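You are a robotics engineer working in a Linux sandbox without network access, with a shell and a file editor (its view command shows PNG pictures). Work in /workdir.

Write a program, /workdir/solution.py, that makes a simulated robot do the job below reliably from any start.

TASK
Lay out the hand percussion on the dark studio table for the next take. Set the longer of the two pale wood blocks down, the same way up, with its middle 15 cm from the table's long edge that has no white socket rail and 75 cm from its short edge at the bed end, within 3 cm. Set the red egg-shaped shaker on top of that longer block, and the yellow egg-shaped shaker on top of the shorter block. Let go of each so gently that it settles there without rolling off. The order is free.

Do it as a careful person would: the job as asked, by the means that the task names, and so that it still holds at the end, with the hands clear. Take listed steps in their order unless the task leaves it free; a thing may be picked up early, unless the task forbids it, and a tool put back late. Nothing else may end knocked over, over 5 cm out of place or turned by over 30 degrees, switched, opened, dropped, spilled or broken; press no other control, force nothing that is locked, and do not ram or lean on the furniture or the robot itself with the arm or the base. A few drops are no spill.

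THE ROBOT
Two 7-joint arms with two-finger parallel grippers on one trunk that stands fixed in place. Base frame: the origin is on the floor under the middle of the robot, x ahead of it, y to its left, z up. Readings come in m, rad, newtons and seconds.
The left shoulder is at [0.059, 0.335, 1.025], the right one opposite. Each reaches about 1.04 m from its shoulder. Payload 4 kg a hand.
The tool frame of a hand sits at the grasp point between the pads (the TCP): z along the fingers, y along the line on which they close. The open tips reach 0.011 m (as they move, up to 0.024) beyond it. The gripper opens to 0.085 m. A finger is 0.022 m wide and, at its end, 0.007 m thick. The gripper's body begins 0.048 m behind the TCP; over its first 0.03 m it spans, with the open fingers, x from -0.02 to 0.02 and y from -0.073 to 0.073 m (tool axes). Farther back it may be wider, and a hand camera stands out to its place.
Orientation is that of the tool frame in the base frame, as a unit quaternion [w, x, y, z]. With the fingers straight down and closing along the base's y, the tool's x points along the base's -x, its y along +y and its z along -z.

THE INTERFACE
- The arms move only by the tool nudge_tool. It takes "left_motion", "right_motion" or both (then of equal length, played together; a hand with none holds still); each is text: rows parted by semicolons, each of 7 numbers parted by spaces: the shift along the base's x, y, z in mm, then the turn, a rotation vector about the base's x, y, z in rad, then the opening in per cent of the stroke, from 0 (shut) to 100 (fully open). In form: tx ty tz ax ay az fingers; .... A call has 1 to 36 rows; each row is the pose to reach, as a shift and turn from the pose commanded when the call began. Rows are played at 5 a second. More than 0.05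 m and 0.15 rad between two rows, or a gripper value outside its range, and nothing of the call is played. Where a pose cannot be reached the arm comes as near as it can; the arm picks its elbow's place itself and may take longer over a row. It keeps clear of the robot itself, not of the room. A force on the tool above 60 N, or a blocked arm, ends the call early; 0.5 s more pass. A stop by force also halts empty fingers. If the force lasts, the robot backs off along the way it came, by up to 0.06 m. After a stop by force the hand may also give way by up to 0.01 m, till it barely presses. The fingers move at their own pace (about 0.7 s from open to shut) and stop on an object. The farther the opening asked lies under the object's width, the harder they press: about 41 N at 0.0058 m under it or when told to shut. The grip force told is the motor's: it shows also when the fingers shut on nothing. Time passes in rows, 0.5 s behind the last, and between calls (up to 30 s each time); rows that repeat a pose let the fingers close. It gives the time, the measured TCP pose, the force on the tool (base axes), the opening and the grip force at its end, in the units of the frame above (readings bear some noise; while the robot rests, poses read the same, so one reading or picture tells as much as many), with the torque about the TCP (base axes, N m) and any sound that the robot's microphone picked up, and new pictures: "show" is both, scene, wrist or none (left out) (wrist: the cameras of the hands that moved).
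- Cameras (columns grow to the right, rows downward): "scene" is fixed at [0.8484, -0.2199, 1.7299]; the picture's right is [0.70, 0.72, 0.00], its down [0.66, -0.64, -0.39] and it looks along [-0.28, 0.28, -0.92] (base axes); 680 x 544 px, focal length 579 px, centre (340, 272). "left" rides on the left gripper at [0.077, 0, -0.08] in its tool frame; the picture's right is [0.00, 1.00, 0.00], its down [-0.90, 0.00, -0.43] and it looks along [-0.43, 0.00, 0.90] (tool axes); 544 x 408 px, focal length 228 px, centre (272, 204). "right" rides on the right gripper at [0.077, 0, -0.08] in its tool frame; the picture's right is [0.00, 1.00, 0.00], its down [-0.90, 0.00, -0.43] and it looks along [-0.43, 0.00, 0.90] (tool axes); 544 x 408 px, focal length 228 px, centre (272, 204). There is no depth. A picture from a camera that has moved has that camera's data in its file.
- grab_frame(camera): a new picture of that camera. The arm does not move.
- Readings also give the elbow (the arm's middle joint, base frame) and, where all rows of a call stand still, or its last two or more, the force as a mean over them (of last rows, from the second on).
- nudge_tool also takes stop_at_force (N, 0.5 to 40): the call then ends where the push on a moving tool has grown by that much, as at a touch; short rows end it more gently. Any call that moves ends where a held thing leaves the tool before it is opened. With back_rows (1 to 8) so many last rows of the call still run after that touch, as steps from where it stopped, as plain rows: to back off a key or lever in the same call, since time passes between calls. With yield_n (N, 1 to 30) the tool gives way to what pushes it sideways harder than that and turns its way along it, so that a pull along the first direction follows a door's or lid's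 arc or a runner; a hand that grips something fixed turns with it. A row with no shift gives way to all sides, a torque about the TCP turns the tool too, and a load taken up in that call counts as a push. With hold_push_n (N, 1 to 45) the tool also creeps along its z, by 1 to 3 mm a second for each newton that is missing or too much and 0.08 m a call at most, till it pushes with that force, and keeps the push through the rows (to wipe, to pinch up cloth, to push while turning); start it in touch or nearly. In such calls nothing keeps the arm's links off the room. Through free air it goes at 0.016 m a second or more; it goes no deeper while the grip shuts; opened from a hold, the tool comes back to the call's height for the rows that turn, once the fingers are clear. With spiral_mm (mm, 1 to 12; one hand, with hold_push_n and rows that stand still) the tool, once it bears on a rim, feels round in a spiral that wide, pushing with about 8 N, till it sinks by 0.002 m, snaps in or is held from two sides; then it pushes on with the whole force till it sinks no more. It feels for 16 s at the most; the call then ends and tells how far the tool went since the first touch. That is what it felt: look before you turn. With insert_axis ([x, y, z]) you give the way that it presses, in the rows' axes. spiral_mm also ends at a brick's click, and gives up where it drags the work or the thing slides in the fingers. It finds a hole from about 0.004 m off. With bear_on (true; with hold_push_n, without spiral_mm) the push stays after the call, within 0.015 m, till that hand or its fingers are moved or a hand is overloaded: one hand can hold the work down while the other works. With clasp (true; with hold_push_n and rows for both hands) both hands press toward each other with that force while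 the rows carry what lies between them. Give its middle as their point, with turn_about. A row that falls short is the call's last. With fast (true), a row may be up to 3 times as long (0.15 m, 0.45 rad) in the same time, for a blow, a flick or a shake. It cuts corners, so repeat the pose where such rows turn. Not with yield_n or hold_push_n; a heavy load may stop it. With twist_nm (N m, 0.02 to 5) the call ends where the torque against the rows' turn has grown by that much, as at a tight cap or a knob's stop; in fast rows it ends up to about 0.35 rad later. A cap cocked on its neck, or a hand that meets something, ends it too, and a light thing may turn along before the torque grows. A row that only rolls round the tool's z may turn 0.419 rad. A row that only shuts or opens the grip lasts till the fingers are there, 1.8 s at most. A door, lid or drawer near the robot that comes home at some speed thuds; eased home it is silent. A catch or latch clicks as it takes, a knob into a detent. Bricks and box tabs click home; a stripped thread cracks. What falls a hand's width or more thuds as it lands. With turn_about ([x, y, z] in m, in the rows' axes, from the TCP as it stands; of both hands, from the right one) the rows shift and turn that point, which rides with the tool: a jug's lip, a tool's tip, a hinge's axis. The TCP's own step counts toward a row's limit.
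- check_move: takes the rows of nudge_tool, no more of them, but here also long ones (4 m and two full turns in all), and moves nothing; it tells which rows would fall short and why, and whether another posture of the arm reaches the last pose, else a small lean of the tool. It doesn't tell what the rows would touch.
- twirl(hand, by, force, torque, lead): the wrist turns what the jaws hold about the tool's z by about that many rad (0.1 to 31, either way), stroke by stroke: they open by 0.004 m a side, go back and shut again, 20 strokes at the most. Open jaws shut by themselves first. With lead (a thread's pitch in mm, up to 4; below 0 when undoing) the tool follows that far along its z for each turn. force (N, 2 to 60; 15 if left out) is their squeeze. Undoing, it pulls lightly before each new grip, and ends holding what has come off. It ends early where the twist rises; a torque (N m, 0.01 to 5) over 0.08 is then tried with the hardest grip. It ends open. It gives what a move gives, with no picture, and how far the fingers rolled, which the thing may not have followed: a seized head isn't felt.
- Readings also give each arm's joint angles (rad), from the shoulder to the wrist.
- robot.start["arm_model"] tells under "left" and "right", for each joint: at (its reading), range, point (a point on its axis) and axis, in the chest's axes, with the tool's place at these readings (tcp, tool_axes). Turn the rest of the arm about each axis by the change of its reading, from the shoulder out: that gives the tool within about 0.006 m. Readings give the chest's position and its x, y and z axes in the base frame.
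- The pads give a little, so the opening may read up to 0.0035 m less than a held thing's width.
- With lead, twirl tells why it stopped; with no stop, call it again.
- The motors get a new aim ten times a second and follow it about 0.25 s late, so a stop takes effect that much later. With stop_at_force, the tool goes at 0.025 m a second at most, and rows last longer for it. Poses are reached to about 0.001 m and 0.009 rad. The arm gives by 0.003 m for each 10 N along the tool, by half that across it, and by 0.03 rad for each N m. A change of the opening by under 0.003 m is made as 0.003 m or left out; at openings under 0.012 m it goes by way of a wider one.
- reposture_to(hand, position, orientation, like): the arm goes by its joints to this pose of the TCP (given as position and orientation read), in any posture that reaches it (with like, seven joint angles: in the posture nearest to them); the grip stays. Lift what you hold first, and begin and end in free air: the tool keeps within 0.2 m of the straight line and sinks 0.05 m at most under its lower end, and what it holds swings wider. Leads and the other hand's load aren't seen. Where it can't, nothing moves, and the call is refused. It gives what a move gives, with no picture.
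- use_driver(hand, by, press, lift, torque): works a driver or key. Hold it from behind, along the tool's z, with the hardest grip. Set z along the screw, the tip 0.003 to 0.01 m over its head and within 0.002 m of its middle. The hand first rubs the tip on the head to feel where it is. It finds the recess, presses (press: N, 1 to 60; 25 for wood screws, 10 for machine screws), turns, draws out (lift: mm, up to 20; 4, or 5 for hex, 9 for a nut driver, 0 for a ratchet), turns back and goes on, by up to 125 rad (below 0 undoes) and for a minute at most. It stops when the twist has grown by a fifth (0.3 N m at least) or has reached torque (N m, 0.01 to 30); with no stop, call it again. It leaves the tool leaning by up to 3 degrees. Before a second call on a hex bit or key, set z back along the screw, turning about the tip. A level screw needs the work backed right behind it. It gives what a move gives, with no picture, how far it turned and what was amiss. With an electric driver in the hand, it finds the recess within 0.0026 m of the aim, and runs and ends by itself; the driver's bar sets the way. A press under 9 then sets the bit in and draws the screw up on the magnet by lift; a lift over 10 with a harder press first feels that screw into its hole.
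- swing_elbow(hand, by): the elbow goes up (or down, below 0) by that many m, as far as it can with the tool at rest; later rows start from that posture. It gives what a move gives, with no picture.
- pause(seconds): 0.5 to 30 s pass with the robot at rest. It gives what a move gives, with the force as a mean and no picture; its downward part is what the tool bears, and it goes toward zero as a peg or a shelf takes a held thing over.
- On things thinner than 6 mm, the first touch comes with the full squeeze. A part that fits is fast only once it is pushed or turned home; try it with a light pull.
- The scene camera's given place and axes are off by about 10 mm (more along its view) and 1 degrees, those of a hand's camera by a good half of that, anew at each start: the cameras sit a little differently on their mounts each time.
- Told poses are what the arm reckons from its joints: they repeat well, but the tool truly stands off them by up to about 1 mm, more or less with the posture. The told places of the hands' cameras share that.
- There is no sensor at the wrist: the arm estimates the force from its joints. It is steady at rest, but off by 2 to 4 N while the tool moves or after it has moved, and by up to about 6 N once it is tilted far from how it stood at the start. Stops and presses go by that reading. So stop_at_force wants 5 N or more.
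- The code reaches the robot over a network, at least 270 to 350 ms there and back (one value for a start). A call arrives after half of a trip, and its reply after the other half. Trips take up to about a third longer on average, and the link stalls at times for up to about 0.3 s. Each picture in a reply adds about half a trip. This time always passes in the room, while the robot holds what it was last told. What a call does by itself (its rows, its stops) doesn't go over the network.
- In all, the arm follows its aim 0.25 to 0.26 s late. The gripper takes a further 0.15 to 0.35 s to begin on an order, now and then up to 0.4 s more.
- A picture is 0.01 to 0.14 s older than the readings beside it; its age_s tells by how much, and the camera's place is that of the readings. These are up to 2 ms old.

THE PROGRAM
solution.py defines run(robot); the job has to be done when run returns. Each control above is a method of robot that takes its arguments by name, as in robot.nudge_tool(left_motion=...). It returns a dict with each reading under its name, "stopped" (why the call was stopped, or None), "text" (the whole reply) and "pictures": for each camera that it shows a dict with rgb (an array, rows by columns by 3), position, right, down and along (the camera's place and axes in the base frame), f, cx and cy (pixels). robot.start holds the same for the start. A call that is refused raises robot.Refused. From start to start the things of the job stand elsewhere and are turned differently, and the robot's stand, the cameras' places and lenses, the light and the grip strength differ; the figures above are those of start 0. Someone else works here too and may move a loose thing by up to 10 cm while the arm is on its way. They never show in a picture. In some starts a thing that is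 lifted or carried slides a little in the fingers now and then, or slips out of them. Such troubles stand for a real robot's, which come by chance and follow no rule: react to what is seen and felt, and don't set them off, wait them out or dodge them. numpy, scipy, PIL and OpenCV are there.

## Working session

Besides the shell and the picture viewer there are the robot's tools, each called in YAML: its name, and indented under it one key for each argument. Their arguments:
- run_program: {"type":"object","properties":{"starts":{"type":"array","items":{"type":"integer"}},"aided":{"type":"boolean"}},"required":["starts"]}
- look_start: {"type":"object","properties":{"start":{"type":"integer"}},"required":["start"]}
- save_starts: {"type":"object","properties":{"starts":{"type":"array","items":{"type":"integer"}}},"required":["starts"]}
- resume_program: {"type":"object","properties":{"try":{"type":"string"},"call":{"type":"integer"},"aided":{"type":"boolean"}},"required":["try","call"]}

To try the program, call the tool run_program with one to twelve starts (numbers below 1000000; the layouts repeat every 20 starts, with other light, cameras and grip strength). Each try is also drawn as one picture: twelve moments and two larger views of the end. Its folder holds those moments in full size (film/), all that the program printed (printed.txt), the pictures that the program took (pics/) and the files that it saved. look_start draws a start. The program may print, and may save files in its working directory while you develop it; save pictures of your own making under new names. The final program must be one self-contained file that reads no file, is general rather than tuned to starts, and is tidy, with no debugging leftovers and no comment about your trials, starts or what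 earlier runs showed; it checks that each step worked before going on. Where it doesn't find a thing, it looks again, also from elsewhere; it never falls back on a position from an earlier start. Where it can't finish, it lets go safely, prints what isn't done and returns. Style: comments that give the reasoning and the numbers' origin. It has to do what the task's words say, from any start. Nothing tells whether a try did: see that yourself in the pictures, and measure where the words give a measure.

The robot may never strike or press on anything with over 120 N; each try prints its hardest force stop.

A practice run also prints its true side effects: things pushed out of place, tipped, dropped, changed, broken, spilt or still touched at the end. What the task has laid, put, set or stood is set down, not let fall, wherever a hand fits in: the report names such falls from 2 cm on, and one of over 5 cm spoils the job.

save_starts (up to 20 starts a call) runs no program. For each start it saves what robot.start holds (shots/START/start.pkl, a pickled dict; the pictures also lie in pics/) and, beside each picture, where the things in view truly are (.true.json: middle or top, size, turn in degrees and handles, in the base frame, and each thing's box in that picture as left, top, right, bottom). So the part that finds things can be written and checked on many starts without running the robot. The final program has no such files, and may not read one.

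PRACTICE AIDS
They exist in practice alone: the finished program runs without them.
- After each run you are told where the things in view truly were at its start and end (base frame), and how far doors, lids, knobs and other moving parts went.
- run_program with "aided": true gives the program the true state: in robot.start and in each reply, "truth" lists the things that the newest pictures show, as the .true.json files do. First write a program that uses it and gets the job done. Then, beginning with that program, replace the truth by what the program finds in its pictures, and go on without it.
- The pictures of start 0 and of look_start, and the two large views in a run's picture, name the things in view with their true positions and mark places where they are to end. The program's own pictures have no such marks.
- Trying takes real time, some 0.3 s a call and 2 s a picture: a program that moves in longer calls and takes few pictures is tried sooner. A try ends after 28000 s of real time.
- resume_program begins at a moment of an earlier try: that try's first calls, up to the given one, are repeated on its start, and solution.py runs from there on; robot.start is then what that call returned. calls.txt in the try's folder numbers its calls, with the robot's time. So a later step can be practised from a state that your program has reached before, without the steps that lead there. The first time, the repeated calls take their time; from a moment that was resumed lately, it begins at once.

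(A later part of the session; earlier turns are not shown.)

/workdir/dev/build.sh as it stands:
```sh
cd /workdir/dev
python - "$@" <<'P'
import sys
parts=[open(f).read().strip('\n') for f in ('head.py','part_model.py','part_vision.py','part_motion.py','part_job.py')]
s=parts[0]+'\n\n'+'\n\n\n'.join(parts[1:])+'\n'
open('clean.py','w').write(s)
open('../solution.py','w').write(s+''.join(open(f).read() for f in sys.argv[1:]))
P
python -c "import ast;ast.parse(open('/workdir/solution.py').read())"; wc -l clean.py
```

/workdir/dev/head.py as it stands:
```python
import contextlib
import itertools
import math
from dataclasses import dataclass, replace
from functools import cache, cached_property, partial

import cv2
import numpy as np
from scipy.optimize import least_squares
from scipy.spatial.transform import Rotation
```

run_program:
  starts: [41,43,48,49]
  aided: true

```text
start 41: the program ran to its end; ended at 238 s after 97 calls; force stops 0; side effects: none; picture: runs/010_start41/film.png
truly, at the start (base frame, m): wood block middle [0.748, -0.313, 0.746], turned 20.0 degrees; studio table front top [0.73, 0.06, 0.725], turned 0.0 degrees; egg shaker middle [0.831, -0.146, 0.752], turned 135.0 degrees; egg shaker middle [0.836, 0.33, 0.752], turned 179.0 degrees; wood block middle [0.699, 0.371, 0.746], turned 124.0 degrees; egg shaker middle [0.67, 0.18, 0.752], turned 0.0 degrees
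truly, at the end (base frame, m): wood block middle [0.751, 0.07, 0.746], turned 32.0 degrees; studio table front top [0.73, 0.06, 0.725], turned 0.0 degrees; egg shaker middle [0.751, 0.072, 0.786], turned 94.0 degrees; egg shaker middle [0.697, 0.37, 0.786], turned 123.0 degrees; wood block middle [0.699, 0.371, 0.746], turned 124.0 degrees; egg shaker middle [0.67, 0.18, 0.752], turned 0.0 degrees; rechargeable battery middle [0.897, -0.379, 0.735], turned -90.0 degrees; rechargeable battery middle [0.925, -0.379, 0.735], turned -90.0 degrees; red patch cable plug middle [0.929, 0.286, 0.729], turned -91.0 degrees; parts tray middle [0.925, -0.41, 0.734], turned -90.0 degrees; nine volt battery middle [0.925, -0.445, 0.737], turned 0.0 degrees; purple instrument cable plug middle [0.941, -0.285, 0.731], turned -91.0 degrees; cassette middle [0.925, 0.443, 0.731], turned -78.0 degrees; red patch cable plug middle [0.929, 0.234, 0.729], turned 90.0 degrees; alkaline battery middle [0.953, -0.379, 0.735], turned -90.0 degrees; purple instrument cable plug middle [0.941, -0.215, 0.731], turned 91.0 degrees
truly, parts that move: drum machine step eight button slides from 0 (shut) to 3 (open) mm: -0 at the start, -0 to -0 on the way, -0 at the end; drum machine step seven button slides from 0 (shut) to 3 (open) mm: -0 at the start, -0 to -0 on the way, -0 at the end; drum machine step three button slides from 0 (shut) to 3 (open) mm: -0 at the start, -0 to -0 on the way, -0 at the end; drum machine step four button slides from 0 (shut) to 3 (open) mm: -0 at the start, -0 to -0 on the way, -0 at the end; drum machine step two button slides from 0 (shut) to 3 (open) mm: -0 at the start, -0 to -0 on the way, -0 at the end; drum machine step five button slides from 0 (shut)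 to 3 (open) mm: -0 at the start, -0 to -0 on the way, -0 at the end; drum machine step one button slides from 0 (shut) to 3 (open) mm: -0 at the start, -0 to -0 on the way, -0 at the end; drum machine step six button slides from 0 (shut) to 3 (open) mm: -0 at the start, -0 to -0 on the way, -0 at the end
   STOP 58.5 ['bring', 'carry', '_slipping'] made to slip
the yellow egg is not in the fingers
   STOP 117.9 ['bring', 'carry', '_slipping'] made to slip
the long block is not in the fingers
   STOP 184.8 ['bring', 'carry', '_slipping'] made to slip
the red egg is not in the fingers
done: the yellow egg is on the short block
done: the long block is at its place
done: the red egg is on the long block
t 237.9 calls 95 cpu 13

start 43: the program ran to its end; ended at 347 s after 122 calls; force stops 0; side effects: egg shaker  on the floor; wood block  was dropped, not set down; wood block was let fall 5 cm into its place; picture: runs/010_start43/film.png
truly, at the start (base frame, m): wood block middle [0.762, -0.239, 0.746], turned 20.0 degrees; studio table front top [0.78, 0.01, 0.725], turned 0.0 degrees; egg shaker middle [0.705, -0.129, 0.752], turned 160.0 degrees; egg shaker middle [0.888, 0.145, 0.752], turned -84.0 degrees; wood block middle [0.862, 0.385, 0.746], turned -110.0 degrees; egg shaker middle [0.72, 0.13, 0.752], turned 0.0 degrees
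truly, at the end (base frame, m): wood block middle [0.754, -0.146, 0.746], turned 31.0 degrees; studio table front top [0.78, 0.01, 0.725], turned 0.0 degrees; egg shaker middle [0.862, 0.386, 0.786], turned -110.0 degrees; wood block middle [0.862, 0.385, 0.746], turned -110.0 degrees; egg shaker middle [0.72, 0.13, 0.752], turned 0.0 degrees; rechargeable battery middle [0.947, -0.429, 0.735], turned -90.0 degrees; cassette middle [0.965, 0.39, 0.731], turned -86.0 degrees; rechargeable battery middle [0.975, -0.429, 0.735], turned -90.0 degrees; purple instrument cable plug middle [0.991, -0.335, 0.731], turned -91.0 degrees
truly, parts that move: drum machine step eight button slides from 0 (shut) to 3 (open) mm: -0 at the start, -0 to -0 on the way, -0 at the end; drum machine step one button slides from 0 (shut) to 3 (open) mm: -0 at the start, -0 to -0 on the way, -0 at the end; drum machine step two button slides from 0 (shut) to 3 (open) mm: -0 at the start, -0 to -0 on the way, -0 at the end; drum machine step three button slides from 0 (shut) to 3 (open) mm: -0 at the start, -0 to -0 on the way, -0 at the end; drum machine step four button slides from 0 (shut) to 3 (open) mm: -0 at the start, -0 to -0 on the way, -0 at the end; drum machine step five button slides from 0 (shut) to 3 (open) mm: -0 at the start, -0 to -0 on the way, -0 at the end; drum machine step six button slides from 0 (shut) to 3 (open) mm: -0 at the start, -0 to -0 on the way, -0 at the end; drum machine step seven button slides from 0 (shut) to 3 (open) mm: -0 at the start, -0 to -0 on the way, -0 at the end
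   STOP 62.5 ['bring', 'carry', '_slipping'] made to slip
the yellow egg is not in the fingers
the yellow egg is not where it was
the yellow egg is not where it was
   STOP 169.0 ['bring', 'carry', '_slipping'] made to slip
the long block is not in the fingers
there is no room or reach to move the long block
there is no room or reach to move the long block
there is no room or reach to move the long block
there is no room or reach to move the long block
there is no room or reach to move the long block
there is no room or reach to move the long block
there is no room or reach to move the long block
there is no room or reach to move the long block
there is no room or reach to move the long block
the red egg is nowhere to be seen
the red egg is nowhere to be seen
the red egg is nowhere to be seen
done: the yellow egg is on the short block
NOT DONE: the long block is not at its place
NOT DONE: the red egg is not on the long block
t 347.0 calls 121 cpu 19

start 48: the program ran to its end; ended at 208 s after 78 calls; force stops 0; side effects: none; picture: runs/010_start48/film.png
truly, at the start (base frame, m): wood block middle [0.722, -0.392, 0.746], turned 20.0 degrees; studio table front top [0.73, 0.01, 0.725], turned 0.0 degrees; egg shaker middle [0.744, -0.195, 0.752], turned 116.0 degrees; egg shaker middle [0.828, 0.21, 0.752], turned -107.0 degrees; wood block middle [0.696, 0.295, 0.746], turned 75.0 degrees; egg shaker middle [0.67, 0.13, 0.752], turned 0.0 degrees
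truly, at the end (base frame, m): wood block middle [0.751, 0.02, 0.746], turned 12.0 degrees; studio table front top [0.73, 0.01, 0.725], turned 0.0 degrees; egg shaker middle [0.875, 0.622, 0.743], turned 155.0 degrees; egg shaker middle [0.693, 0.295, 0.786], turned 57.0 degrees; wood block middle [0.696, 0.295, 0.746], turned 75.0 degrees; egg shaker middle [0.67, 0.13, 0.752], turned 0.0 degrees; rechargeable battery middle [0.897, -0.429, 0.735], turned -90.0 degrees; cassette middle [0.915, 0.39, 0.731], turned -86.0 degrees; rechargeable battery middle [0.925, -0.429, 0.735], turned -90.0 degrees; purple instrument cable plug middle [0.941, -0.335, 0.731], turned -91.0 degrees; drum machine step eight button middle [0.923, 0.512, 0.768], slid to -0.0 (shut 0.0, open 0.003); red patch cable plug middle [0.929, 0.236, 0.729], turned -91.0 degrees; purple instrument cable plug middle [0.941, -0.265, 0.731], turned 91.0 degrees; parts tray middle [0.925, -0.46, 0.734], turned -90.0 degrees; drum machine step seven button middle [0.923, 0.54, 0.768], slid to -0.0 (shut 0.0, open 0.003); nine volt battery middle [0.925, -0.495, 0.737], turned 0.0 degrees
truly, parts that move: drum machine step eight button slides from 0 (shut) to 3 (open) mm: -0 at the start, -0 to -0 on the way, -0 at the end; drum machine step seven button slides from 0 (shut) to 3 (open) mm: -0 at the start, -0 to -0 on the way, -0 at the end; drum machine step one button slides from 0 (shut) to 3 (open) mm: -0 at the start, -0 to -0 on the way, -0 at the end; drum machine step two button slides from 0 (shut) to 3 (open) mm: -0 at the start, -0 to -0 on the way, -0 at the end; drum machine step three button slides from 0 (shut) to 3 (open) mm: -0 at the start, -0 to -0 on the way, -0 at the end;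 drum machine step four button slides from 0 (shut) to 3 (open) mm: -0 at the start, -0 to -0 on the way, -0 at the end; drum machine step five button slides from 0 (shut) to 3 (open) mm: -0 at the start, -0 to -0 on the way, -0 at the end; drum machine step six button slides from 0 (shut) to 3 (open) mm: -0 at the start, -0 to -0 on the way, -0 at the end
   STOP 64.7 ['bring', 'carry', '_slipping'] made to slip
the yellow egg is not in the fingers
   STOP 126.0 ['bring', 'carry', '_slipping'] made to slip
the long block is not in the fingers
the red egg is not where it was
there is no room or reach to move the red egg
there is no room or reach to move the red egg
there is no room or reach to move the red egg
there is no room or reach to move the red egg
there is no room or reach to move the red egg
there is no room or reach to move the red egg
there is no room or reach to move the red egg
there is no room or reach to move the red egg
there is no room or reach to move the red egg
done: the yellow egg is on the short block
done: the long block is at its place
NOT DONE: the red egg is not on the long block
t 207.6 calls 77 cpu 12

start 49: the program ran to its end; ended at 211 s after 88 calls; force stops 0; side effects: none; picture: runs/010_start49/film.png
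truly, at the start (base frame, m): wood block middle [0.701, -0.285, 0.746], turned 20.0 degrees; studio table front top [0.73, 0.01, 0.725], turned 0.0 degrees; egg shaker middle [0.815, -0.169, 0.752], turned 49.0 degrees; egg shaker middle [0.804, 0.407, 0.752], turned 16.0 degrees; wood block middle [0.685, 0.384, 0.746], turned -40.0 degrees; egg shaker middle [0.67, 0.13, 0.752], turned 0.0 degrees
truly, at the end (base frame, m): wood block middle [0.749, 0.02, 0.746], turned 22.0 degrees; studio table front top [0.73, 0.01, 0.725], turned 0.0 degrees; egg shaker middle [0.751, -0.052, 0.743], turned 11.0 degrees; egg shaker middle [0.685, 0.385, 0.795], turned 29.0 degrees; wood block middle [0.685, 0.384, 0.746], turned -40.0 degrees; egg shaker middle [0.67, 0.13, 0.752], turned 0.0 degrees; rechargeable battery middle [0.897, -0.429, 0.735], turned -90.0 degrees; cassette middle [0.915, 0.39, 0.731], turned -86.0 degrees; rechargeable battery middle [0.925, -0.429, 0.735], turned -90.0 degrees; purple instrument cable plug middle [0.941, -0.335, 0.731], turned -91.0 degrees; red patch cable plug middle [0.929, 0.236, 0.729], turned -91.0 degrees; purple instrument cable plug middle [0.941, -0.265, 0.731], turned 91.0 degrees; parts tray middle [0.925, -0.46, 0.734], turned -90.0 degrees; nine volt battery middle [0.925, -0.495, 0.737], turned 0.0 degrees; green patch cable plug middle [0.929, -0.187, 0.729], turned -91.0 degrees; alkaline battery middle [0.953, -0.429, 0.735], turned -90.0 degrees
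truly, parts that move: drum machine step eight button slides from 0 (shut) to 3 (open) mm: -0 at the start, -0 to -0 on the way, -0 at the end; drum machine step seven button slides from 0 (shut) to 3 (open) mm: -0 at the start, -0 to -0 on the way, -0 at the end; drum machine step six button slides from 0 (shut) to 3 (open) mm: -0 at the start, -0 to -0 on the way, -0 at the end; drum machine step one button slides from 0 (shut) to 3 (open) mm: -0 at the start, -0 to -0 on the way, -0 at the end; drum machine step two button slides from 0 (shut) to 3 (open) mm: -0 at the start, -0 to -0 on the way, -0 at the end; drum machine step three button slides from 0 (shut) to 3 (open) mm: -0 at the start, -0 to -0 on the way, -0 at the end; drum machine step four button slides from 0 (shut) to 3 (open) mm: -0 at the start, -0 to -0 on the way, -0 at the end; drum machine step five button slides from 0 (shut) to 3 (open) mm: -0 at the start, -0 to -0 on the way, -0 at the end
   STOP 58.9 ['bring', 'carry', '_slipping'] made to slip
   STOP 68.1 ['put_back', 'carry', '_slipping'] stopped in row 4 (left hand): the force on the tool changed by as much as was asked; the commanded pose now lies on the row's line, as far along as the tool got
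a move was cut short: made to slip
   STOP 124.7 ['bring', 'carry', '_slipping'] made to slip
the long block is not in the fingers
   STOP 191.7 ['bring', 'carry', '_slipping'] made to slip
the red egg is not in the fingers
there is no room or reach to move the red egg
there is no room or reach to move the red egg
there is no room or reach to move the red egg
there is no room or reach to move the red egg
there is no room or reach to move the red egg
there is no room or reach to move the red egg
there is no room or reach to move the red egg
there is no room or reach to move the red egg
there is no room or reach to move the red egg
done: the yellow egg is on the short block
done: the long block is at its place
NOT DONE: the red egg is not on the long block
t 210.7 calls 86 cpu 9
```

```bash
cd /workdir/dev; bash build.sh tail_dev.py
```

```text
1237 clean.py
```

run_program:
  starts: [101,102,103,106,107,108,109,113,115,117,119,120]

```text
start 101: the program ran to its end; ended at 160 s after 58 calls; force stops 0; side effects: none; picture: runs/011_start101/film.png
truly, at the start (base frame, m): wood block middle [0.748, -0.313, 0.746], turned 20.0 degrees; studio table front top [0.73, 0.06, 0.725], turned 0.0 degrees; egg shaker middle [0.831, -0.146, 0.752], turned 135.0 degrees; egg shaker middle [0.836, 0.33, 0.752], turned 179.0 degrees; wood block middle [0.699, 0.371, 0.746], turned 124.0 degrees; egg shaker middle [0.67, 0.18, 0.752], turned 0.0 degrees
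truly, at the end (base frame, m): wood block middle [0.751, 0.068, 0.746], turned 20.0 degrees; studio table front top [0.73, 0.06, 0.725], turned 0.0 degrees; egg shaker middle [0.751, 0.067, 0.795], turned 133.0 degrees; egg shaker middle [0.699, 0.371, 0.795], turned 169.0 degrees; wood block middle [0.699, 0.371, 0.746], turned 124.0 degrees; egg shaker middle [0.67, 0.18, 0.752], turned 0.0 degrees; rechargeable battery middle [0.897, -0.379, 0.735], turned -90.0 degrees; rechargeable battery middle [0.925, -0.379, 0.735], turned -90.0 degrees; red patch cable plug middle [0.929, 0.286, 0.729], turned -91.0 degrees; cassette middle [0.915, 0.44, 0.731], turned -86.0 degrees; parts tray middle [0.925, -0.41, 0.734], turned -90.0 degrees; nine volt battery middle [0.925, -0.445, 0.737], turned 0.0 degrees; purple instrument cable plug middle [0.941, -0.285, 0.731], turned -91.0 degrees; red patch cable plug middle [0.929, 0.234, 0.729], turned 90.0 degrees; alkaline battery middle [0.953, -0.379, 0.735], turned -90.0 degrees; purple instrument cable plug middle [0.941, -0.215, 0.731], turned 91.0 degrees
truly, parts that move: drum machine step eight button slides from 0 (shut) to 3 (open) mm: -0 at the start, -0 to -0 on the way, -0 at the end; drum machine step three button slides from 0 (shut) to 3 (open) mm: -0 at the start, -0 to -0 on the way, -0 at the end; drum machine step four button slides from 0 (shut) to 3 (open) mm: -0 at the start, -0 to -0 on the way, -0 at the end; drum machine step two button slides from 0 (shut) to 3 (open) mm: -0 at the start, -0 to -0 on the way, -0 at the end; drum machine step five button slides from 0 (shut) to 3 (open) mm: -0 at the start, -0 to -0 on the way, -0 at the end; drum machine step one button slides from 0 (shut)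 to 3 (open) mm: -0 at the start, -0 to -0 on the way, -0 at the end; drum machine step six button slides from 0 (shut) to 3 (open) mm: -0 at the start, -0 to -0 on the way, -0 at the end; drum machine step seven button slides from 0 (shut) to 3 (open) mm: -0 at the start, -0 to -0 on the way, -0 at the end
done: the yellow egg is on the short block
done: the long block is at its place
done: the red egg is on the long block
t 160.1 calls 59 cpu 11

start 102: the program ran to its end; ended at 156 s after 58 calls; force stops 0; side effects: none; picture: runs/011_start102/film.png
truly, at the start (base frame, m): wood block middle [0.737, -0.196, 0.746], turned 20.0 degrees; studio table front top [0.73, 0.06, 0.725], turned 0.0 degrees; egg shaker middle [0.805, -0.093, 0.752], turned 138.0 degrees; egg shaker middle [0.806, 0.243, 0.752], turned -58.0 degrees; wood block middle [0.653, 0.376, 0.746], turned -96.0 degrees; egg shaker middle [0.67, 0.18, 0.752], turned 0.0 degrees
truly, at the end (base frame, m): wood block middle [0.75, 0.069, 0.746], turned 20.0 degrees; studio table front top [0.73, 0.06, 0.725], turned 0.0 degrees; egg shaker middle [0.75, 0.07, 0.795], turned 137.0 degrees; egg shaker middle [0.652, 0.377, 0.795], turned -79.0 degrees; wood block middle [0.653, 0.376, 0.746], turned -97.0 degrees; egg shaker middle [0.67, 0.18, 0.752], turned 0.0 degrees; rechargeable battery middle [0.897, -0.379, 0.735], turned -90.0 degrees; rechargeable battery middle [0.925, -0.379, 0.735], turned -90.0 degrees; red patch cable plug middle [0.929, 0.286, 0.729], turned -91.0 degrees; cassette middle [0.915, 0.44, 0.731], turned -86.0 degrees; parts tray middle [0.925, -0.41, 0.734], turned -90.0 degrees; nine volt battery middle [0.925, -0.445, 0.737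], turned 0.0 degrees; purple instrument cable plug middle [0.941, -0.285, 0.731], turned -91.0 degrees; red patch cable plug middle [0.929, 0.234, 0.729], turned 90.0 degrees; alkaline battery middle [0.953, -0.379, 0.735], turned -90.0 degrees; purple instrument cable plug middle [0.941, -0.215, 0.731], turned 91.0 degrees
truly, parts that move: drum machine step three button slides from 0 (shut) to 3 (open) mm: -0 at the start, -0 to -0 on the way, -0 at the end; drum machine step four button slides from 0 (shut) to 3 (open) mm: -0 at the start, -0 to -0 on the way, -0 at the end; drum machine step two button slides from 0 (shut) to 3 (open) mm: -0 at the start, -0 to -0 on the way, -0 at the end; drum machine step five button slides from 0 (shut) to 3 (open) mm: -0 at the start, -0 to -0 on the way, -0 at the end; drum machine step one button slides from 0 (shut) to 3 (open) mm: -0 at the start, -0 to -0 on the way, -0 at the end; drum machine step six button slides from 0 (shut) to 3 (open) mm: -0 at the start, -0 to -0 on the way, -0 at the end; drum machine step seven button slides from 0 (shut) to 3 (open) mm: -0 at the start, -0 to -0 on the way, -0 at the end; drum machine step eight button slides from 0 (shut) to 3 (open) mm: -0 at the start, -0 to -0 on the way, -0 at the end
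done: the yellow egg is on the short block
done: the long block is at its place
done: the red egg is on the long block
t 155.9 calls 59 cpu 10

start 103: the program ran to its end; ended at 156 s after 58 calls; force stops 0; side effects: none; picture: runs/011_start103/film.png
truly, at the start (base frame, m): wood block middle [0.762, -0.239, 0.746], turned 20.0 degrees; studio table front top [0.78, 0.01, 0.725], turned 0.0 degrees; egg shaker middle [0.705, -0.129, 0.752], turned 160.0 degrees; egg shaker middle [0.888, 0.145, 0.752], turned -84.0 degrees; wood block middle [0.862, 0.385, 0.746], turned -110.0 degrees; egg shaker middle [0.72, 0.13, 0.752], turned 0.0 degrees
truly, at the end (base frame, m): wood block middle [0.802, 0.021, 0.746], turned 20.0 degrees; studio table front top [0.78, 0.01, 0.725], turned 0.0 degrees; egg shaker middle [0.801, 0.022, 0.795], turned 172.0 degrees; egg shaker middle [0.862, 0.385, 0.795], turned -84.0 degrees; wood block middle [0.862, 0.385, 0.746], turned -110.0 degrees; egg shaker middle [0.72, 0.13, 0.752], turned 0.0 degrees; rechargeable battery middle [0.947, -0.429, 0.735], turned -90.0 degrees; cassette middle [0.965, 0.39, 0.731], turned -86.0 degrees; rechargeable battery middle [0.975, -0.429, 0.735], turned -90.0 degrees; purple instrument cable plug middle [0.991, -0.335, 0.731], turned -91.0 degrees
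truly, parts that move: drum machine step eight button slides from 0 (shut) to 3 (open) mm: -0 at the start, -0 to -0 on the way, -0 at the end; drum machine step seven button slides from 0 (shut) to 3 (open) mm: -0 at the start, -0 to -0 on the way, -0 at the end; drum machine step six button slides from 0 (shut) to 3 (open) mm: -0 at the start, -0 to -0 on the way, -0 at the end; drum machine fill button slides from 0 (shut) to 3 (open) mm: -0 at the start, -0 to -0 on the way, -0 at the end; drum machine step five button slides from 0 (shut) to 3 (open) mm: -0 at the start, -0 to -0 on the way, -0 at the end; drum machine step one button slides from 0 (shut) to 3 (open) mm: -0 at the start, -0 to -0 on the way, -0 at the end; drum machine step two button slides from 0 (shut) to 3 (open) mm: -0 at the start, -0 to -0 on the way, -0 at the end; drum machine step three button slides from 0 (shut) to 3 (open) mm: -0 at the start, -0 to -0 on the way, -0 at the end
done: the yellow egg is on the short block
done: the long block is at its place
done: the red egg is on the long block
t 156.1 calls 59 cpu 9

start 106: the program ran to its end; ended at 172 s after 65 calls; force stops 0; side effects: none; picture: runs/011_start106/film.png
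truly, at the start (base frame, m): wood block middle [0.696, -0.202, 0.746], turned 20.0 degrees; studio table front top [0.73, 0.06, 0.725], turned 0.0 degrees; egg shaker middle [0.814, -0.07, 0.752], turned 104.0 degrees; egg shaker middle [0.79, 0.281, 0.752], turned -79.0 degrees; wood block middle [0.643, 0.395, 0.746], turned 76.0 degrees; egg shaker middle [0.67, 0.18, 0.752], turned 0.0 degrees
truly, at the end (base frame, m): wood block middle [0.751, 0.067, 0.746], turned 20.0 degrees; studio table front top [0.73, 0.06, 0.725], turned 0.0 degrees; egg shaker middle [0.753, 0.067, 0.795], turned 103.0 degrees; egg shaker middle [0.643, 0.395, 0.795], turned -79.0 degrees; wood block middle [0.643, 0.395, 0.746], turned 76.0 degrees; egg shaker middle [0.67, 0.18, 0.752], turned 0.0 degrees; rechargeable battery middle [0.897, -0.379, 0.735], turned -90.0 degrees; rechargeable battery middle [0.925, -0.379, 0.735], turned -90.0 degrees; red patch cable plug middle [0.929, 0.286, 0.729], turned -91.0 degrees; parts tray middle [0.925, -0.41, 0.734], turned -90.0 degrees; nine volt battery middle [0.925, -0.445, 0.737], turned 0.0 degrees; purple instrument cable plug middle [0.941, -0.285, 0.731], turned -91.0 degrees; red patch cable plug middle [0.929, 0.234, 0.729], turned 90.0 degrees; alkaline battery middle [0.953, -0.379, 0.735], turned -90.0 degrees; purple instrument cable plug middle [0.941, -0.215, 0.731], turned 91.0 degrees; yellow patch cable plug middle [0.929, 0.177, 0.729], turned 91.0 degrees
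truly, parts that move: drum machine step three button slides from 0 (shut) to 3 (open) mm: -0 at the start, -0 to -0 on the way, -0 at the end; drum machine step four button slides from 0 (shut) to 3 (open) mm: -0 at the start, -0 to -0 on the way, -0 at the end; drum machine step two button slides from 0 (shut) to 3 (open) mm: -0 at the start, -0 to -0 on the way, -0 at the end; drum machine step five button slides from 0 (shut) to 3 (open) mm: -0 at the start, -0 to -0 on the way, -0 at the end; drum machine step one button slides from 0 (shut) to 3 (open) mm: -0 at the start, -0 to -0 on the way, -0 at the end; drum machine step six button slides from 0 (shut) to 3 (open) mm: -0 at the start, -0 to -0 on the way, -0 at the end; drum machine step seven button slides from 0 (shut) to 3 (open) mm: -0 at the start, -0 to -0 on the way, -0 at the end; drum machine step eight button slides from 0 (shut) to 3 (open) mm: -0 at the start, -0 to -0 on the way, -0 at the end
the long block has moved
the long block has moved
done: the yellow egg is on the short block
done: the long block is at its place
done: the red egg is on the long block
t 172.3 calls 66 cpu 14

start 107: the program ran to its end; ended at 216 s after 80 calls; force stops 0; side effects: none; picture: runs/011_start107/film.png
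truly, at the start (base frame, m): wood block middle [0.717, -0.397, 0.746], turned 20.0 degrees; studio table front top [0.78, 0.01, 0.725], turned 0.0 degrees; egg shaker middle [0.743, -0.277, 0.752], turned 136.0 degrees; egg shaker middle [0.805, 0.202, 0.752], turned -179.0 degrees; wood block middle [0.715, 0.28, 0.746], turned 108.0 degrees; egg shaker middle [0.72, 0.13, 0.752], turned 0.0 degrees
truly, at the end (base frame, m): wood block middle [0.801, 0.02, 0.746], turned 20.0 degrees; studio table front top [0.78, 0.01, 0.725], turned 0.0 degrees; egg shaker middle [0.801, 0.022, 0.795], turned 165.0 degrees; egg shaker middle [0.716, 0.28, 0.795], turned -178.0 degrees; wood block middle [0.715, 0.28, 0.746], turned 108.0 degrees; egg shaker middle [0.72, 0.13, 0.752], turned 0.0 degrees; rechargeable battery middle [0.947, -0.429, 0.735], turned -90.0 degrees; cassette middle [0.965, 0.39, 0.731], turned -86.0 degrees; rechargeable battery middle [0.975, -0.429, 0.735], turned -90.0 degrees; purple instrument cable plug middle [0.991, -0.335, 0.731], turned -91.0 degrees
truly, parts that move: drum machine step one button slides from 0 (shut) to 3 (open) mm: -0 at the start, -0 to -0 on the way, -0 at the end; drum machine step two button slides from 0 (shut) to 3 (open) mm: -0 at the start, -0 to -0 on the way, -0 at the end; drum machine step three button slides from 0 (shut) to 3 (open) mm: -0 at the start, -0 to -0 on the way, -0 at the end; drum machine step four button slides from 0 (shut) to 3 (open) mm: -0 at the start, -0 to -0 on the way, -0 at the end; drum machine step five button slides from 0 (shut) to 3 (open) mm: -0 at the start, -0 to -0 on the way, -0 at the end; drum machine step six button slides from 0 (shut) to 3 (open) mm: -0 at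 the start, -0 to -0 on the way, -0 at the end; drum machine step seven button slides from 0 (shut) to 3 (open) mm: -0 at the start, -0 to -0 on the way, -0 at the end; drum machine step eight button slides from 0 (shut) to 3 (open) mm: -0 at the start, -0 to -0 on the way, -0 at the end
the long block has moved
the place for the red egg is not clear
done: the yellow egg is on the short block
done: the long block is at its place
done: the red egg is on the long block
t 216.3 calls 81 cpu 14

start 108: the program ran to its end; ended at 167 s after 60 calls; force stops 0; side effects: none; picture: runs/011_start108/film.png
truly, at the start (base frame, m): wood block middle [0.722, -0.392, 0.746], turned 20.0 degrees; studio table front top [0.73, 0.01, 0.725], turned 0.0 degrees; egg shaker middle [0.744, -0.195, 0.752], turned 116.0 degrees; egg shaker middle [0.828, 0.21, 0.752], turned -107.0 degrees; wood block middle [0.696, 0.295, 0.746], turned 75.0 degrees; egg shaker middle [0.67, 0.13, 0.752], turned 0.0 degrees
truly, at the end (base frame, m): wood block middle [0.751, 0.019, 0.746], turned 19.0 degrees; studio table front top [0.73, 0.01, 0.725], turned 0.0 degrees; egg shaker middle [0.753, 0.022, 0.795], turned 118.0 degrees; egg shaker middle [0.696, 0.295, 0.795], turned -121.0 degrees; wood block middle [0.696, 0.295, 0.746], turned 75.0 degrees; egg shaker middle [0.67, 0.13, 0.752], turned 0.0 degrees; rechargeable battery middle [0.897, -0.429, 0.735], turned -90.0 degrees; cassette middle [0.915, 0.39, 0.731], turned -86.0 degrees; rechargeable battery middle [0.925, -0.429, 0.735], turned -90.0 degrees; purple instrument cable plug middle [0.941, -0.335, 0.731], turned -91.0 degrees; drum machine step eight button middle [0.923, 0.512,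 0.768], slid to -0.0 (shut 0.0, open 0.003); red patch cable plug middle [0.929, 0.236, 0.729], turned -91.0 degrees; purple instrument cable plug middle [0.941, -0.265, 0.731], turned 91.0 degrees; parts tray middle [0.925, -0.46, 0.734], turned -90.0 degrees; drum machine step seven button middle [0.923, 0.54, 0.768], slid to -0.0 (shut 0.0, open 0.003); green patch cable plug middle [0.929, -0.187, 0.729], turned -91.0 degrees
truly, parts that move: drum machine step eight button slides from 0 (shut) to 3 (open) mm: -0 at the start, -0 to -0 on the way, -0 at the end; drum machine step seven button slides from 0 (shut) to 3 (open) mm: -0 at the start, -0 to -0 on the way, -0 at the end; drum machine step one button slides from 0 (shut) to 3 (open) mm: -0 at the start, -0 to -0 on the way, -0 at the end; drum machine step two button slides from 0 (shut) to 3 (open) mm: -0 at the start, -0 to -0 on the way, -0 at the end; drum machine step three button slides from 0 (shut) to 3 (open) mm: -0 at the start, -0 to -0 on the way, -0 at the end; drum machine step four button slides from 0 (shut) to 3 (open) mm: -0 at the start, -0 to -0 on the way, -0 at the end; drum machine step five button slides from 0 (shut) to 3 (open) mm: -0 at the start, -0 to -0 on the way, -0 at the end; drum machine step six button slides from 0 (shut) to 3 (open) mm: -0 at the start, -0 to -0 on the way, -0 at the end
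done: the yellow egg is on the short block
done: the long block is at its place
done: the red egg is on the long block
t 167.1 calls 61 cpu 12

start 109: the program ran to its end; ended at 160 s after 58 calls; force stops 0; side effects: none; picture: runs/011_start109/film.png
truly, at the start (base frame, m): wood block middle [0.701, -0.285, 0.746], turned 20.0 degrees; studio table front top [0.73, 0.01, 0.725], turned 0.0 degrees; egg shaker middle [0.815, -0.169, 0.752], turned 49.0 degrees; egg shaker middle [0.804, 0.407, 0.752], turned 16.0 degrees; wood block middle [0.685, 0.384, 0.746], turned -40.0 degrees; egg shaker middle [0.67, 0.13, 0.752], turned 0.0 degrees
truly, at the end (base frame, m): wood block middle [0.75, 0.02, 0.746], turned 20.0 degrees; studio table front top [0.73, 0.01, 0.725], turned 0.0 degrees; egg shaker middle [0.749, 0.024, 0.795], turned 49.0 degrees; egg shaker middle [0.686, 0.385, 0.795], turned 26.0 degrees; wood block middle [0.685, 0.384, 0.746], turned -40.0 degrees; egg shaker middle [0.67, 0.13, 0.752], turned 0.0 degrees; rechargeable battery middle [0.897, -0.429, 0.735], turned -90.0 degrees; cassette middle [0.915, 0.39, 0.731], turned -86.0 degrees; rechargeable battery middle [0.925, -0.429, 0.735], turned -90.0 degrees; purple instrument cable plug middle [0.941, -0.335, 0.731], turned -91.0 degrees; drum machine step eight button middle [0.923, 0.512, 0.768], slid to -0.0 (shut 0.0, open 0.003); purple instrument cable plug middle [0.941, -0.265, 0.731], turned 91.0 degrees; red patch cable plug middle [0.929, 0.236, 0.729], turned -91.0 degrees; parts tray middle [0.925, -0.46, 0.734], turned -90.0 degrees; nine volt battery middle [0.925, -0.495, 0.737], turned 0.0 degrees; drum machine step seven button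 middle [0.923, 0.54, 0.768], slid to -0.0 (shut 0.0, open 0.003)
truly, parts that move: drum machine step eight button slides from 0 (shut) to 3 (open) mm: -0 at the start, -0 to -0 on the way, -0 at the end; drum machine step seven button slides from 0 (shut) to 3 (open) mm: -0 at the start, -0 to -0 on the way, -0 at the end; drum machine step six button slides from 0 (shut) to 3 (open) mm: -0 at the start, -0 to -0 on the way, -0 at the end; drum machine step five button slides from 0 (shut) to 3 (open) mm: -0 at the start, -0 to -0 on the way, -0 at the end; drum machine step one button slides from 0 (shut) to 3 (open) mm: -0 at the start, -0 to -0 on the way, -0 at the end; drum machine step two button slides from 0 (shut) to 3 (open) mm: -0 at the start, -0 to -0 on the way, -0 at the end; drum machine step three button slides from 0 (shut) to 3 (open) mm: -0 at the start, -0 to -0 on the way, -0 at the end; drum machine step four button slides from 0 (shut) to 3 (open) mm: -0 at the start, -0 to -0 on the way, -0 at the end
done: the yellow egg is on the short block
done: the long block is at its place
done: the red egg is on the long block
t 159.6 calls 59 cpu 8

start 113: the program ran to its end; ended at 160 s after 58 calls; force stops 0; side effects: none; picture: runs/011_start113/film.png
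truly, at the start (base frame, m): wood block middle [0.733, -0.065, 0.746], turned 20.0 degrees; studio table front top [0.78, 0.06, 0.725], turned 0.0 degrees; egg shaker middle [0.865, -0.148, 0.752], turned 146.0 degrees; egg shaker middle [0.669, 0.083, 0.752], turned -15.0 degrees; wood block middle [0.807, 0.456, 0.746], turned -108.0 degrees; egg shaker middle [0.72, 0.18, 0.752], turned 0.0 degrees
truly, at the end (base frame, m): wood block middle [0.801, 0.069, 0.746], turned 20.0 degrees; studio table front top [0.78, 0.06, 0.725], turned 0.0 degrees; egg shaker middle [0.8, 0.072, 0.795], turned 157.0 degrees; egg shaker middle [0.807, 0.457, 0.795], turned -17.0 degrees; wood block middle [0.807, 0.456, 0.746], turned -108.0 degrees; egg shaker middle [0.72, 0.18, 0.752], turned 0.0 degrees; rechargeable battery middle [0.947, -0.379, 0.735], turned -90.0 degrees; rechargeable battery middle [0.975, -0.379, 0.735], turned -90.0 degrees; red patch cable plug middle [0.979, 0.286, 0.729], turned -91.0 degrees; cassette middle [0.965, 0.44, 0.731], turned -86.0 degrees; parts tray middle [0.975, -0.41, 0.734], turned -90.0 degrees; nine volt battery middle [0.975, -0.445, 0.737], turned 0.0 degrees
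truly, parts that move: drum machine step three button slides from 0 (shut) to 3 (open) mm: -0 at the start, -0 to -0 on the way, -0 at the end; drum machine step four button slides from 0 (shut) to 3 (open) mm: -0 at the start, -0 to -0 on the way, -0 at the end; drum machine step two button slides from 0 (shut) to 3 (open) mm: -0 at the start, -0 to -0 on the way, -0 at the end; drum machine step five button slides from 0 (shut) to 3 (open) mm: -0 at the start, -0 to -0 on the way, -0 at the end; drum machine step one button slides from 0 (shut) to 3 (open) mm: -0 at the start, -0 to -0 on the way, -0 at the end; drum machine step six button slides from 0 (shut) to 3 (open) mm: -0 at the start, -0 to -0 on the way, -0 at the end; drum machine step seven button slides from 0 (shut) to 3 (open) mm: -0 at the start, -0 to -0 on the way, -0 at the end; drum machine step eight button slides from 0 (shut) to 3 (open) mm: -0 at the start, -0 to -0 on the way, -0 at the end
done: the yellow egg is on the short block
done: the long block is at its place
done: the red egg is on the long block
t 159.5 calls 59 cpu 13

start 115: the program ran to its end; ended at 180 s after 66 calls; force stops 0; side effects: none; picture: runs/011_start115/film.png
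truly, at the start (base frame, m): wood block middle [0.778, -0.235, 0.746], turned 20.0 degrees; studio table front top [0.78, 0.01, 0.725], turned 0.0 degrees; egg shaker middle [0.898, -0.133, 0.752], turned 164.0 degrees; egg shaker middle [0.785, 0.198, 0.752], turned -103.0 degrees; wood block middle [0.688, 0.454, 0.746], turned -117.0 degrees; egg shaker middle [0.72, 0.13, 0.752], turned 0.0 degrees
truly, at the end (base frame, m): wood block middle [0.8, 0.02, 0.746], turned 20.0 degrees; studio table front top [0.78, 0.01, 0.725], turned 0.0 degrees; egg shaker middle [0.799, 0.021, 0.795], turned 167.0 degrees; egg shaker middle [0.689, 0.453, 0.795], turned -103.0 degrees; wood block middle [0.688, 0.454, 0.746], turned -117.0 degrees; egg shaker middle [0.72, 0.13, 0.752], turned 0.0 degrees; rechargeable battery middle [0.947, -0.429, 0.735], turned -90.0 degrees; cassette middle [0.965, 0.39, 0.731], turned -86.0 degrees; rechargeable battery middle [0.975, -0.429, 0.735], turned -90.0 degrees; purple instrument cable plug middle [0.991, -0.335, 0.731], turned -91.0 degrees
truly, parts that move: drum machine step one button slides from 0 (shut) to 3 (open) mm: -0 at the start, -0 to -0 on the way, -0 at the end; drum machine step two button slides from 0 (shut) to 3 (open) mm: -0 at the start, -0 to -0 on the way, -0 at the end; drum machine step three button slides from 0 (shut) to 3 (open) mm: -0 at the start, -0 to -0 on the way, -0 at the end; drum machine step four button slides from 0 (shut) to 3 (open) mm: -0 at the start, -0 to -0 on the way, -0 at the end; drum machine step five button slides from 0 (shut) to 3 (open) mm: -0 at the start, -0 to -0 on the way, -0 at the end; drum machine step six button slides from 0 (shut) to 3 (open) mm: -0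 at the start, -0 to -0 on the way, -0 at the end; drum machine step seven button slides from 0 (shut) to 3 (open) mm: -0 at the start, -0 to -0 on the way, -0 at the end; drum machine step eight button slides from 0 (shut) to 3 (open) mm: -0 at the start, -0 to -0 on the way, -0 at the end
the long block has moved
the long block has moved
done: the yellow egg is on the short block
done: the long block is at its place
done: the red egg is on the long block
t 179.4 calls 67 cpu 13

start 117: the program ran to its end; ended at 167 s after 57 calls; force stops 0; side effects: none; picture: runs/011_start117/film.png
truly, at the start (base frame, m): wood block middle [0.685, -0.492, 0.746], turned 20.0 degrees; studio table front top [0.73, 0.01, 0.725], turned 0.0 degrees; egg shaker middle [0.713, -0.11, 0.752], turned 12.0 degrees; egg shaker middle [0.62, 0.042, 0.752], turned -90.0 degrees; wood block middle [0.76, 0.205, 0.746], turned -82.0 degrees; egg shaker middle [0.67, 0.13, 0.752], turned 0.0 degrees
truly, at the end (base frame, m): wood block middle [0.75, 0.02, 0.746], turned 20.0 degrees; studio table front top [0.73, 0.01, 0.725], turned 0.0 degrees; egg shaker middle [0.75, 0.02, 0.795], turned 11.0 degrees; egg shaker middle [0.761, 0.205, 0.795], turned -91.0 degrees; wood block middle [0.76, 0.205, 0.746], turned -82.0 degrees; egg shaker middle [0.67, 0.13, 0.752], turned 0.0 degrees; rechargeable battery middle [0.897, -0.429, 0.735], turned -90.0 degrees; cassette middle [0.915, 0.39, 0.731], turned -86.0 degrees; rechargeable battery middle [0.925, -0.429, 0.735], turned -90.0 degrees; purple instrument cable plug middle [0.941, -0.335, 0.731], turned -91.0 degrees; purple instrument cable plug middle [0.941, -0.265, 0.731], turned 91.0 degrees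; red patch cable plug middle [0.929, 0.236, 0.729], turned -91.0 degrees; parts tray middle [0.925, -0.46, 0.734], turned -90.0 degrees; green patch cable plug middle [0.929, -0.187, 0.729], turned -91.0 degrees; nine volt battery middle [0.925, -0.495, 0.737], turned 0.0 degrees; alkaline battery middle [0.953, -0.429, 0.735], turned -90.0 degrees
truly, parts that move: drum machine step eight button slides from 0 (shut) to 3 (open) mm: -0 at the start, -0 to -0 on the way, -0 at the end; drum machine step seven button slides from 0 (shut) to 3 (open) mm: -0 at the start, -0 to -0 on the way, -0 at the end; drum machine step one button slides from 0 (shut) to 3 (open) mm: -0 at the start, -0 to -0 on the way, -0 at the end; drum machine step two button slides from 0 (shut) to 3 (open) mm: -0 at the start, -0 to -0 on the way, -0 at the end; drum machine step three button slides from 0 (shut) to 3 (open) mm: -0 at the start, -0 to -0 on the way, -0 at the end; drum machine step four button slides from 0 (shut) to 3 (open) mm: -0 at the start, -0 to -0 on the way, -0 at the end; drum machine step five button slides from 0 (shut) to 3 (open) mm: -0 at the start, -0 to -0 on the way, -0 at the end; drum machine step six button slides from 0 (shut) to 3 (open) mm: -0 at the start, -0 to -0 on the way, -0 at the end
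done: the yellow egg is on the short block
done: the long block is at its place
done: the red egg is on the long block
t 166.6 calls 58 cpu 18

start 119: the program ran to its end; ended at 160 s after 58 calls; force stops 0; side effects: none; picture: runs/011_start119/film.png
truly, at the start (base frame, m): wood block middle [0.756, -0.341, 0.746], turned 20.0 degrees; studio table front top [0.73, 0.01, 0.725], turned 0.0 degrees; egg shaker middle [0.72, -0.241, 0.752], turned -107.0 degrees; egg shaker middle [0.86, 0.152, 0.752], turned -103.0 degrees; wood block middle [0.689, 0.314, 0.746], turned 135.0 degrees; egg shaker middle [0.67, 0.13, 0.752], turned 0.0 degrees
truly, at the end (base frame, m): wood block middle [0.751, 0.022, 0.746], turned 18.0 degrees; studio table front top [0.73, 0.01, 0.725], turned 0.0 degrees; egg shaker middle [0.754, 0.021, 0.795], turned -108.0 degrees; egg shaker middle [0.69, 0.314, 0.795], turned -113.0 degrees; wood block middle [0.689, 0.314, 0.746], turned 135.0 degrees; egg shaker middle [0.67, 0.13, 0.752], turned 0.0 degrees; rechargeable battery middle [0.897, -0.429, 0.735], turned -90.0 degrees; cassette middle [0.915, 0.39, 0.731], turned -86.0 degrees; rechargeable battery middle [0.925, -0.429, 0.735], turned -90.0 degrees; purple instrument cable plug middle [0.941, -0.335, 0.731], turned -91.0 degrees; red patch cable plug middle [0.929, 0.236, 0.729], turned -91.0 degrees; purple instrument cable plug middle [0.941, -0.265, 0.731], turned 91.0 degrees; parts tray middle [0.925, -0.46, 0.734], turned -90.0 degrees; nine volt battery middle [0.925, -0.495, 0.737], turned 0.0 degrees; green patch cable plug middle [0.929, -0.187, 0.729], turned -91.0 degrees; alkaline battery middle [0.953, -0.429, 0.735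], turned -90.0 degrees
truly, parts that move: drum machine step eight button slides from 0 (shut) to 3 (open) mm: -0 at the start, -0 to -0 on the way, -0 at the end; drum machine step seven button slides from 0 (shut) to 3 (open) mm: -0 at the start, -0 to -0 on the way, -0 at the end; drum machine step one button slides from 0 (shut) to 3 (open) mm: -0 at the start, -0 to -0 on the way, -0 at the end; drum machine step two button slides from 0 (shut) to 3 (open) mm: -0 at the start, -0 to -0 on the way, -0 at the end; drum machine step three button slides from 0 (shut) to 3 (open) mm: -0 at the start, -0 to -0 on the way, -0 at the end; drum machine step four button slides from 0 (shut) to 3 (open) mm: -0 at the start, -0 to -0 on the way, -0 at the end; drum machine step five button slides from 0 (shut) to 3 (open) mm: -0 at the start, -0 to -0 on the way, -0 at the end; drum machine step six button slides from 0 (shut) to 3 (open) mm: -0 at the start, -0 to -0 on the way, -0 at the end
done: the yellow egg is on the short block
done: the long block is at its place
done: the red egg is on the long block
t 159.7 calls 59 cpu 11

start 120: the program ran to its end; ended at 161 s after 59 calls; force stops 0; side effects: none; picture: runs/011_start120/film.png
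truly, at the start (base frame, m): wood block middle [0.697, -0.288, 0.746], turned 20.0 degrees; studio table front top [0.73, 0.01, 0.725], turned 0.0 degrees; egg shaker middle [0.692, -0.166, 0.752], turned -46.0 degrees; egg shaker middle [0.853, 0.191, 0.752], turned 40.0 degrees; wood block middle [0.73, 0.411, 0.746], turned 25.0 degrees; egg shaker middle [0.67, 0.13, 0.752], turned 0.0 degrees
truly, at the end (base frame, m): wood block middle [0.751, 0.019, 0.746], turned 20.0 degrees; studio table front top [0.73, 0.01, 0.725], turned 0.0 degrees; egg shaker middle [0.751, 0.019, 0.795], turned -47.0 degrees; egg shaker middle [0.731, 0.412, 0.795], turned 40.0 degrees; wood block middle [0.73, 0.411, 0.746], turned 25.0 degrees; egg shaker middle [0.67, 0.13, 0.752], turned 0.0 degrees; rechargeable battery middle [0.897, -0.429, 0.735], turned -90.0 degrees; cassette middle [0.915, 0.39, 0.731], turned -86.0 degrees; rechargeable battery middle [0.925, -0.429, 0.735], turned -90.0 degrees; purple instrument cable plug middle [0.941, -0.335, 0.731], turned -91.0 degrees; red patch cable plug middle [0.929, 0.236, 0.729], turned -91.0 degrees; purple instrument cable plug middle [0.941, -0.265, 0.731], turned 91.0 degrees; parts tray middle [0.925, -0.46, 0.734], turned -90.0 degrees; nine volt battery middle [0.925, -0.495, 0.737], turned 0.0 degrees; green patch cable plug middle [0.929, -0.187, 0.729], turned -91.0 degrees; alkaline battery middle [0.953, -0.429, 0.735], turned -90.0 degrees
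truly, parts that move: drum machine step eight button slides from 0 (shut) to 3 (open) mm: -0 at the start, -0 to -0 on the way, -0 at the end; drum machine step seven button slides from 0 (shut) to 3 (open) mm: -0 at the start, -0 to -0 on the way, -0 at the end; drum machine fill button slides from 0 (shut) to 3 (open) mm: -0 at the start, -0 to -0 on the way, -0 at the end; drum machine step one button slides from 0 (shut) to 3 (open) mm: -0 at the start, -0 to -0 on the way, -0 at the end; drum machine step two button slides from 0 (shut) to 3 (open) mm: -0 at the start, -0 to -0 on the way, -0 at the end; drum machine step three button slides from 0 (shut) to 3 (open) mm: -0 at the start, -0 to -0 on the way, -0 at the end; drum machine step four button slides from 0 (shut) to 3 (open) mm: -0 at the start, -0 to -0 on the way, -0 at the end; drum machine step five button slides from 0 (shut) to 3 (open) mm: -0 at the start, -0 to -0 on the way, -0 at the end
done: the yellow egg is on the short block
done: the long block is at its place
done: the red egg is on the long block
t 160.4 calls 60 cpu 12
```

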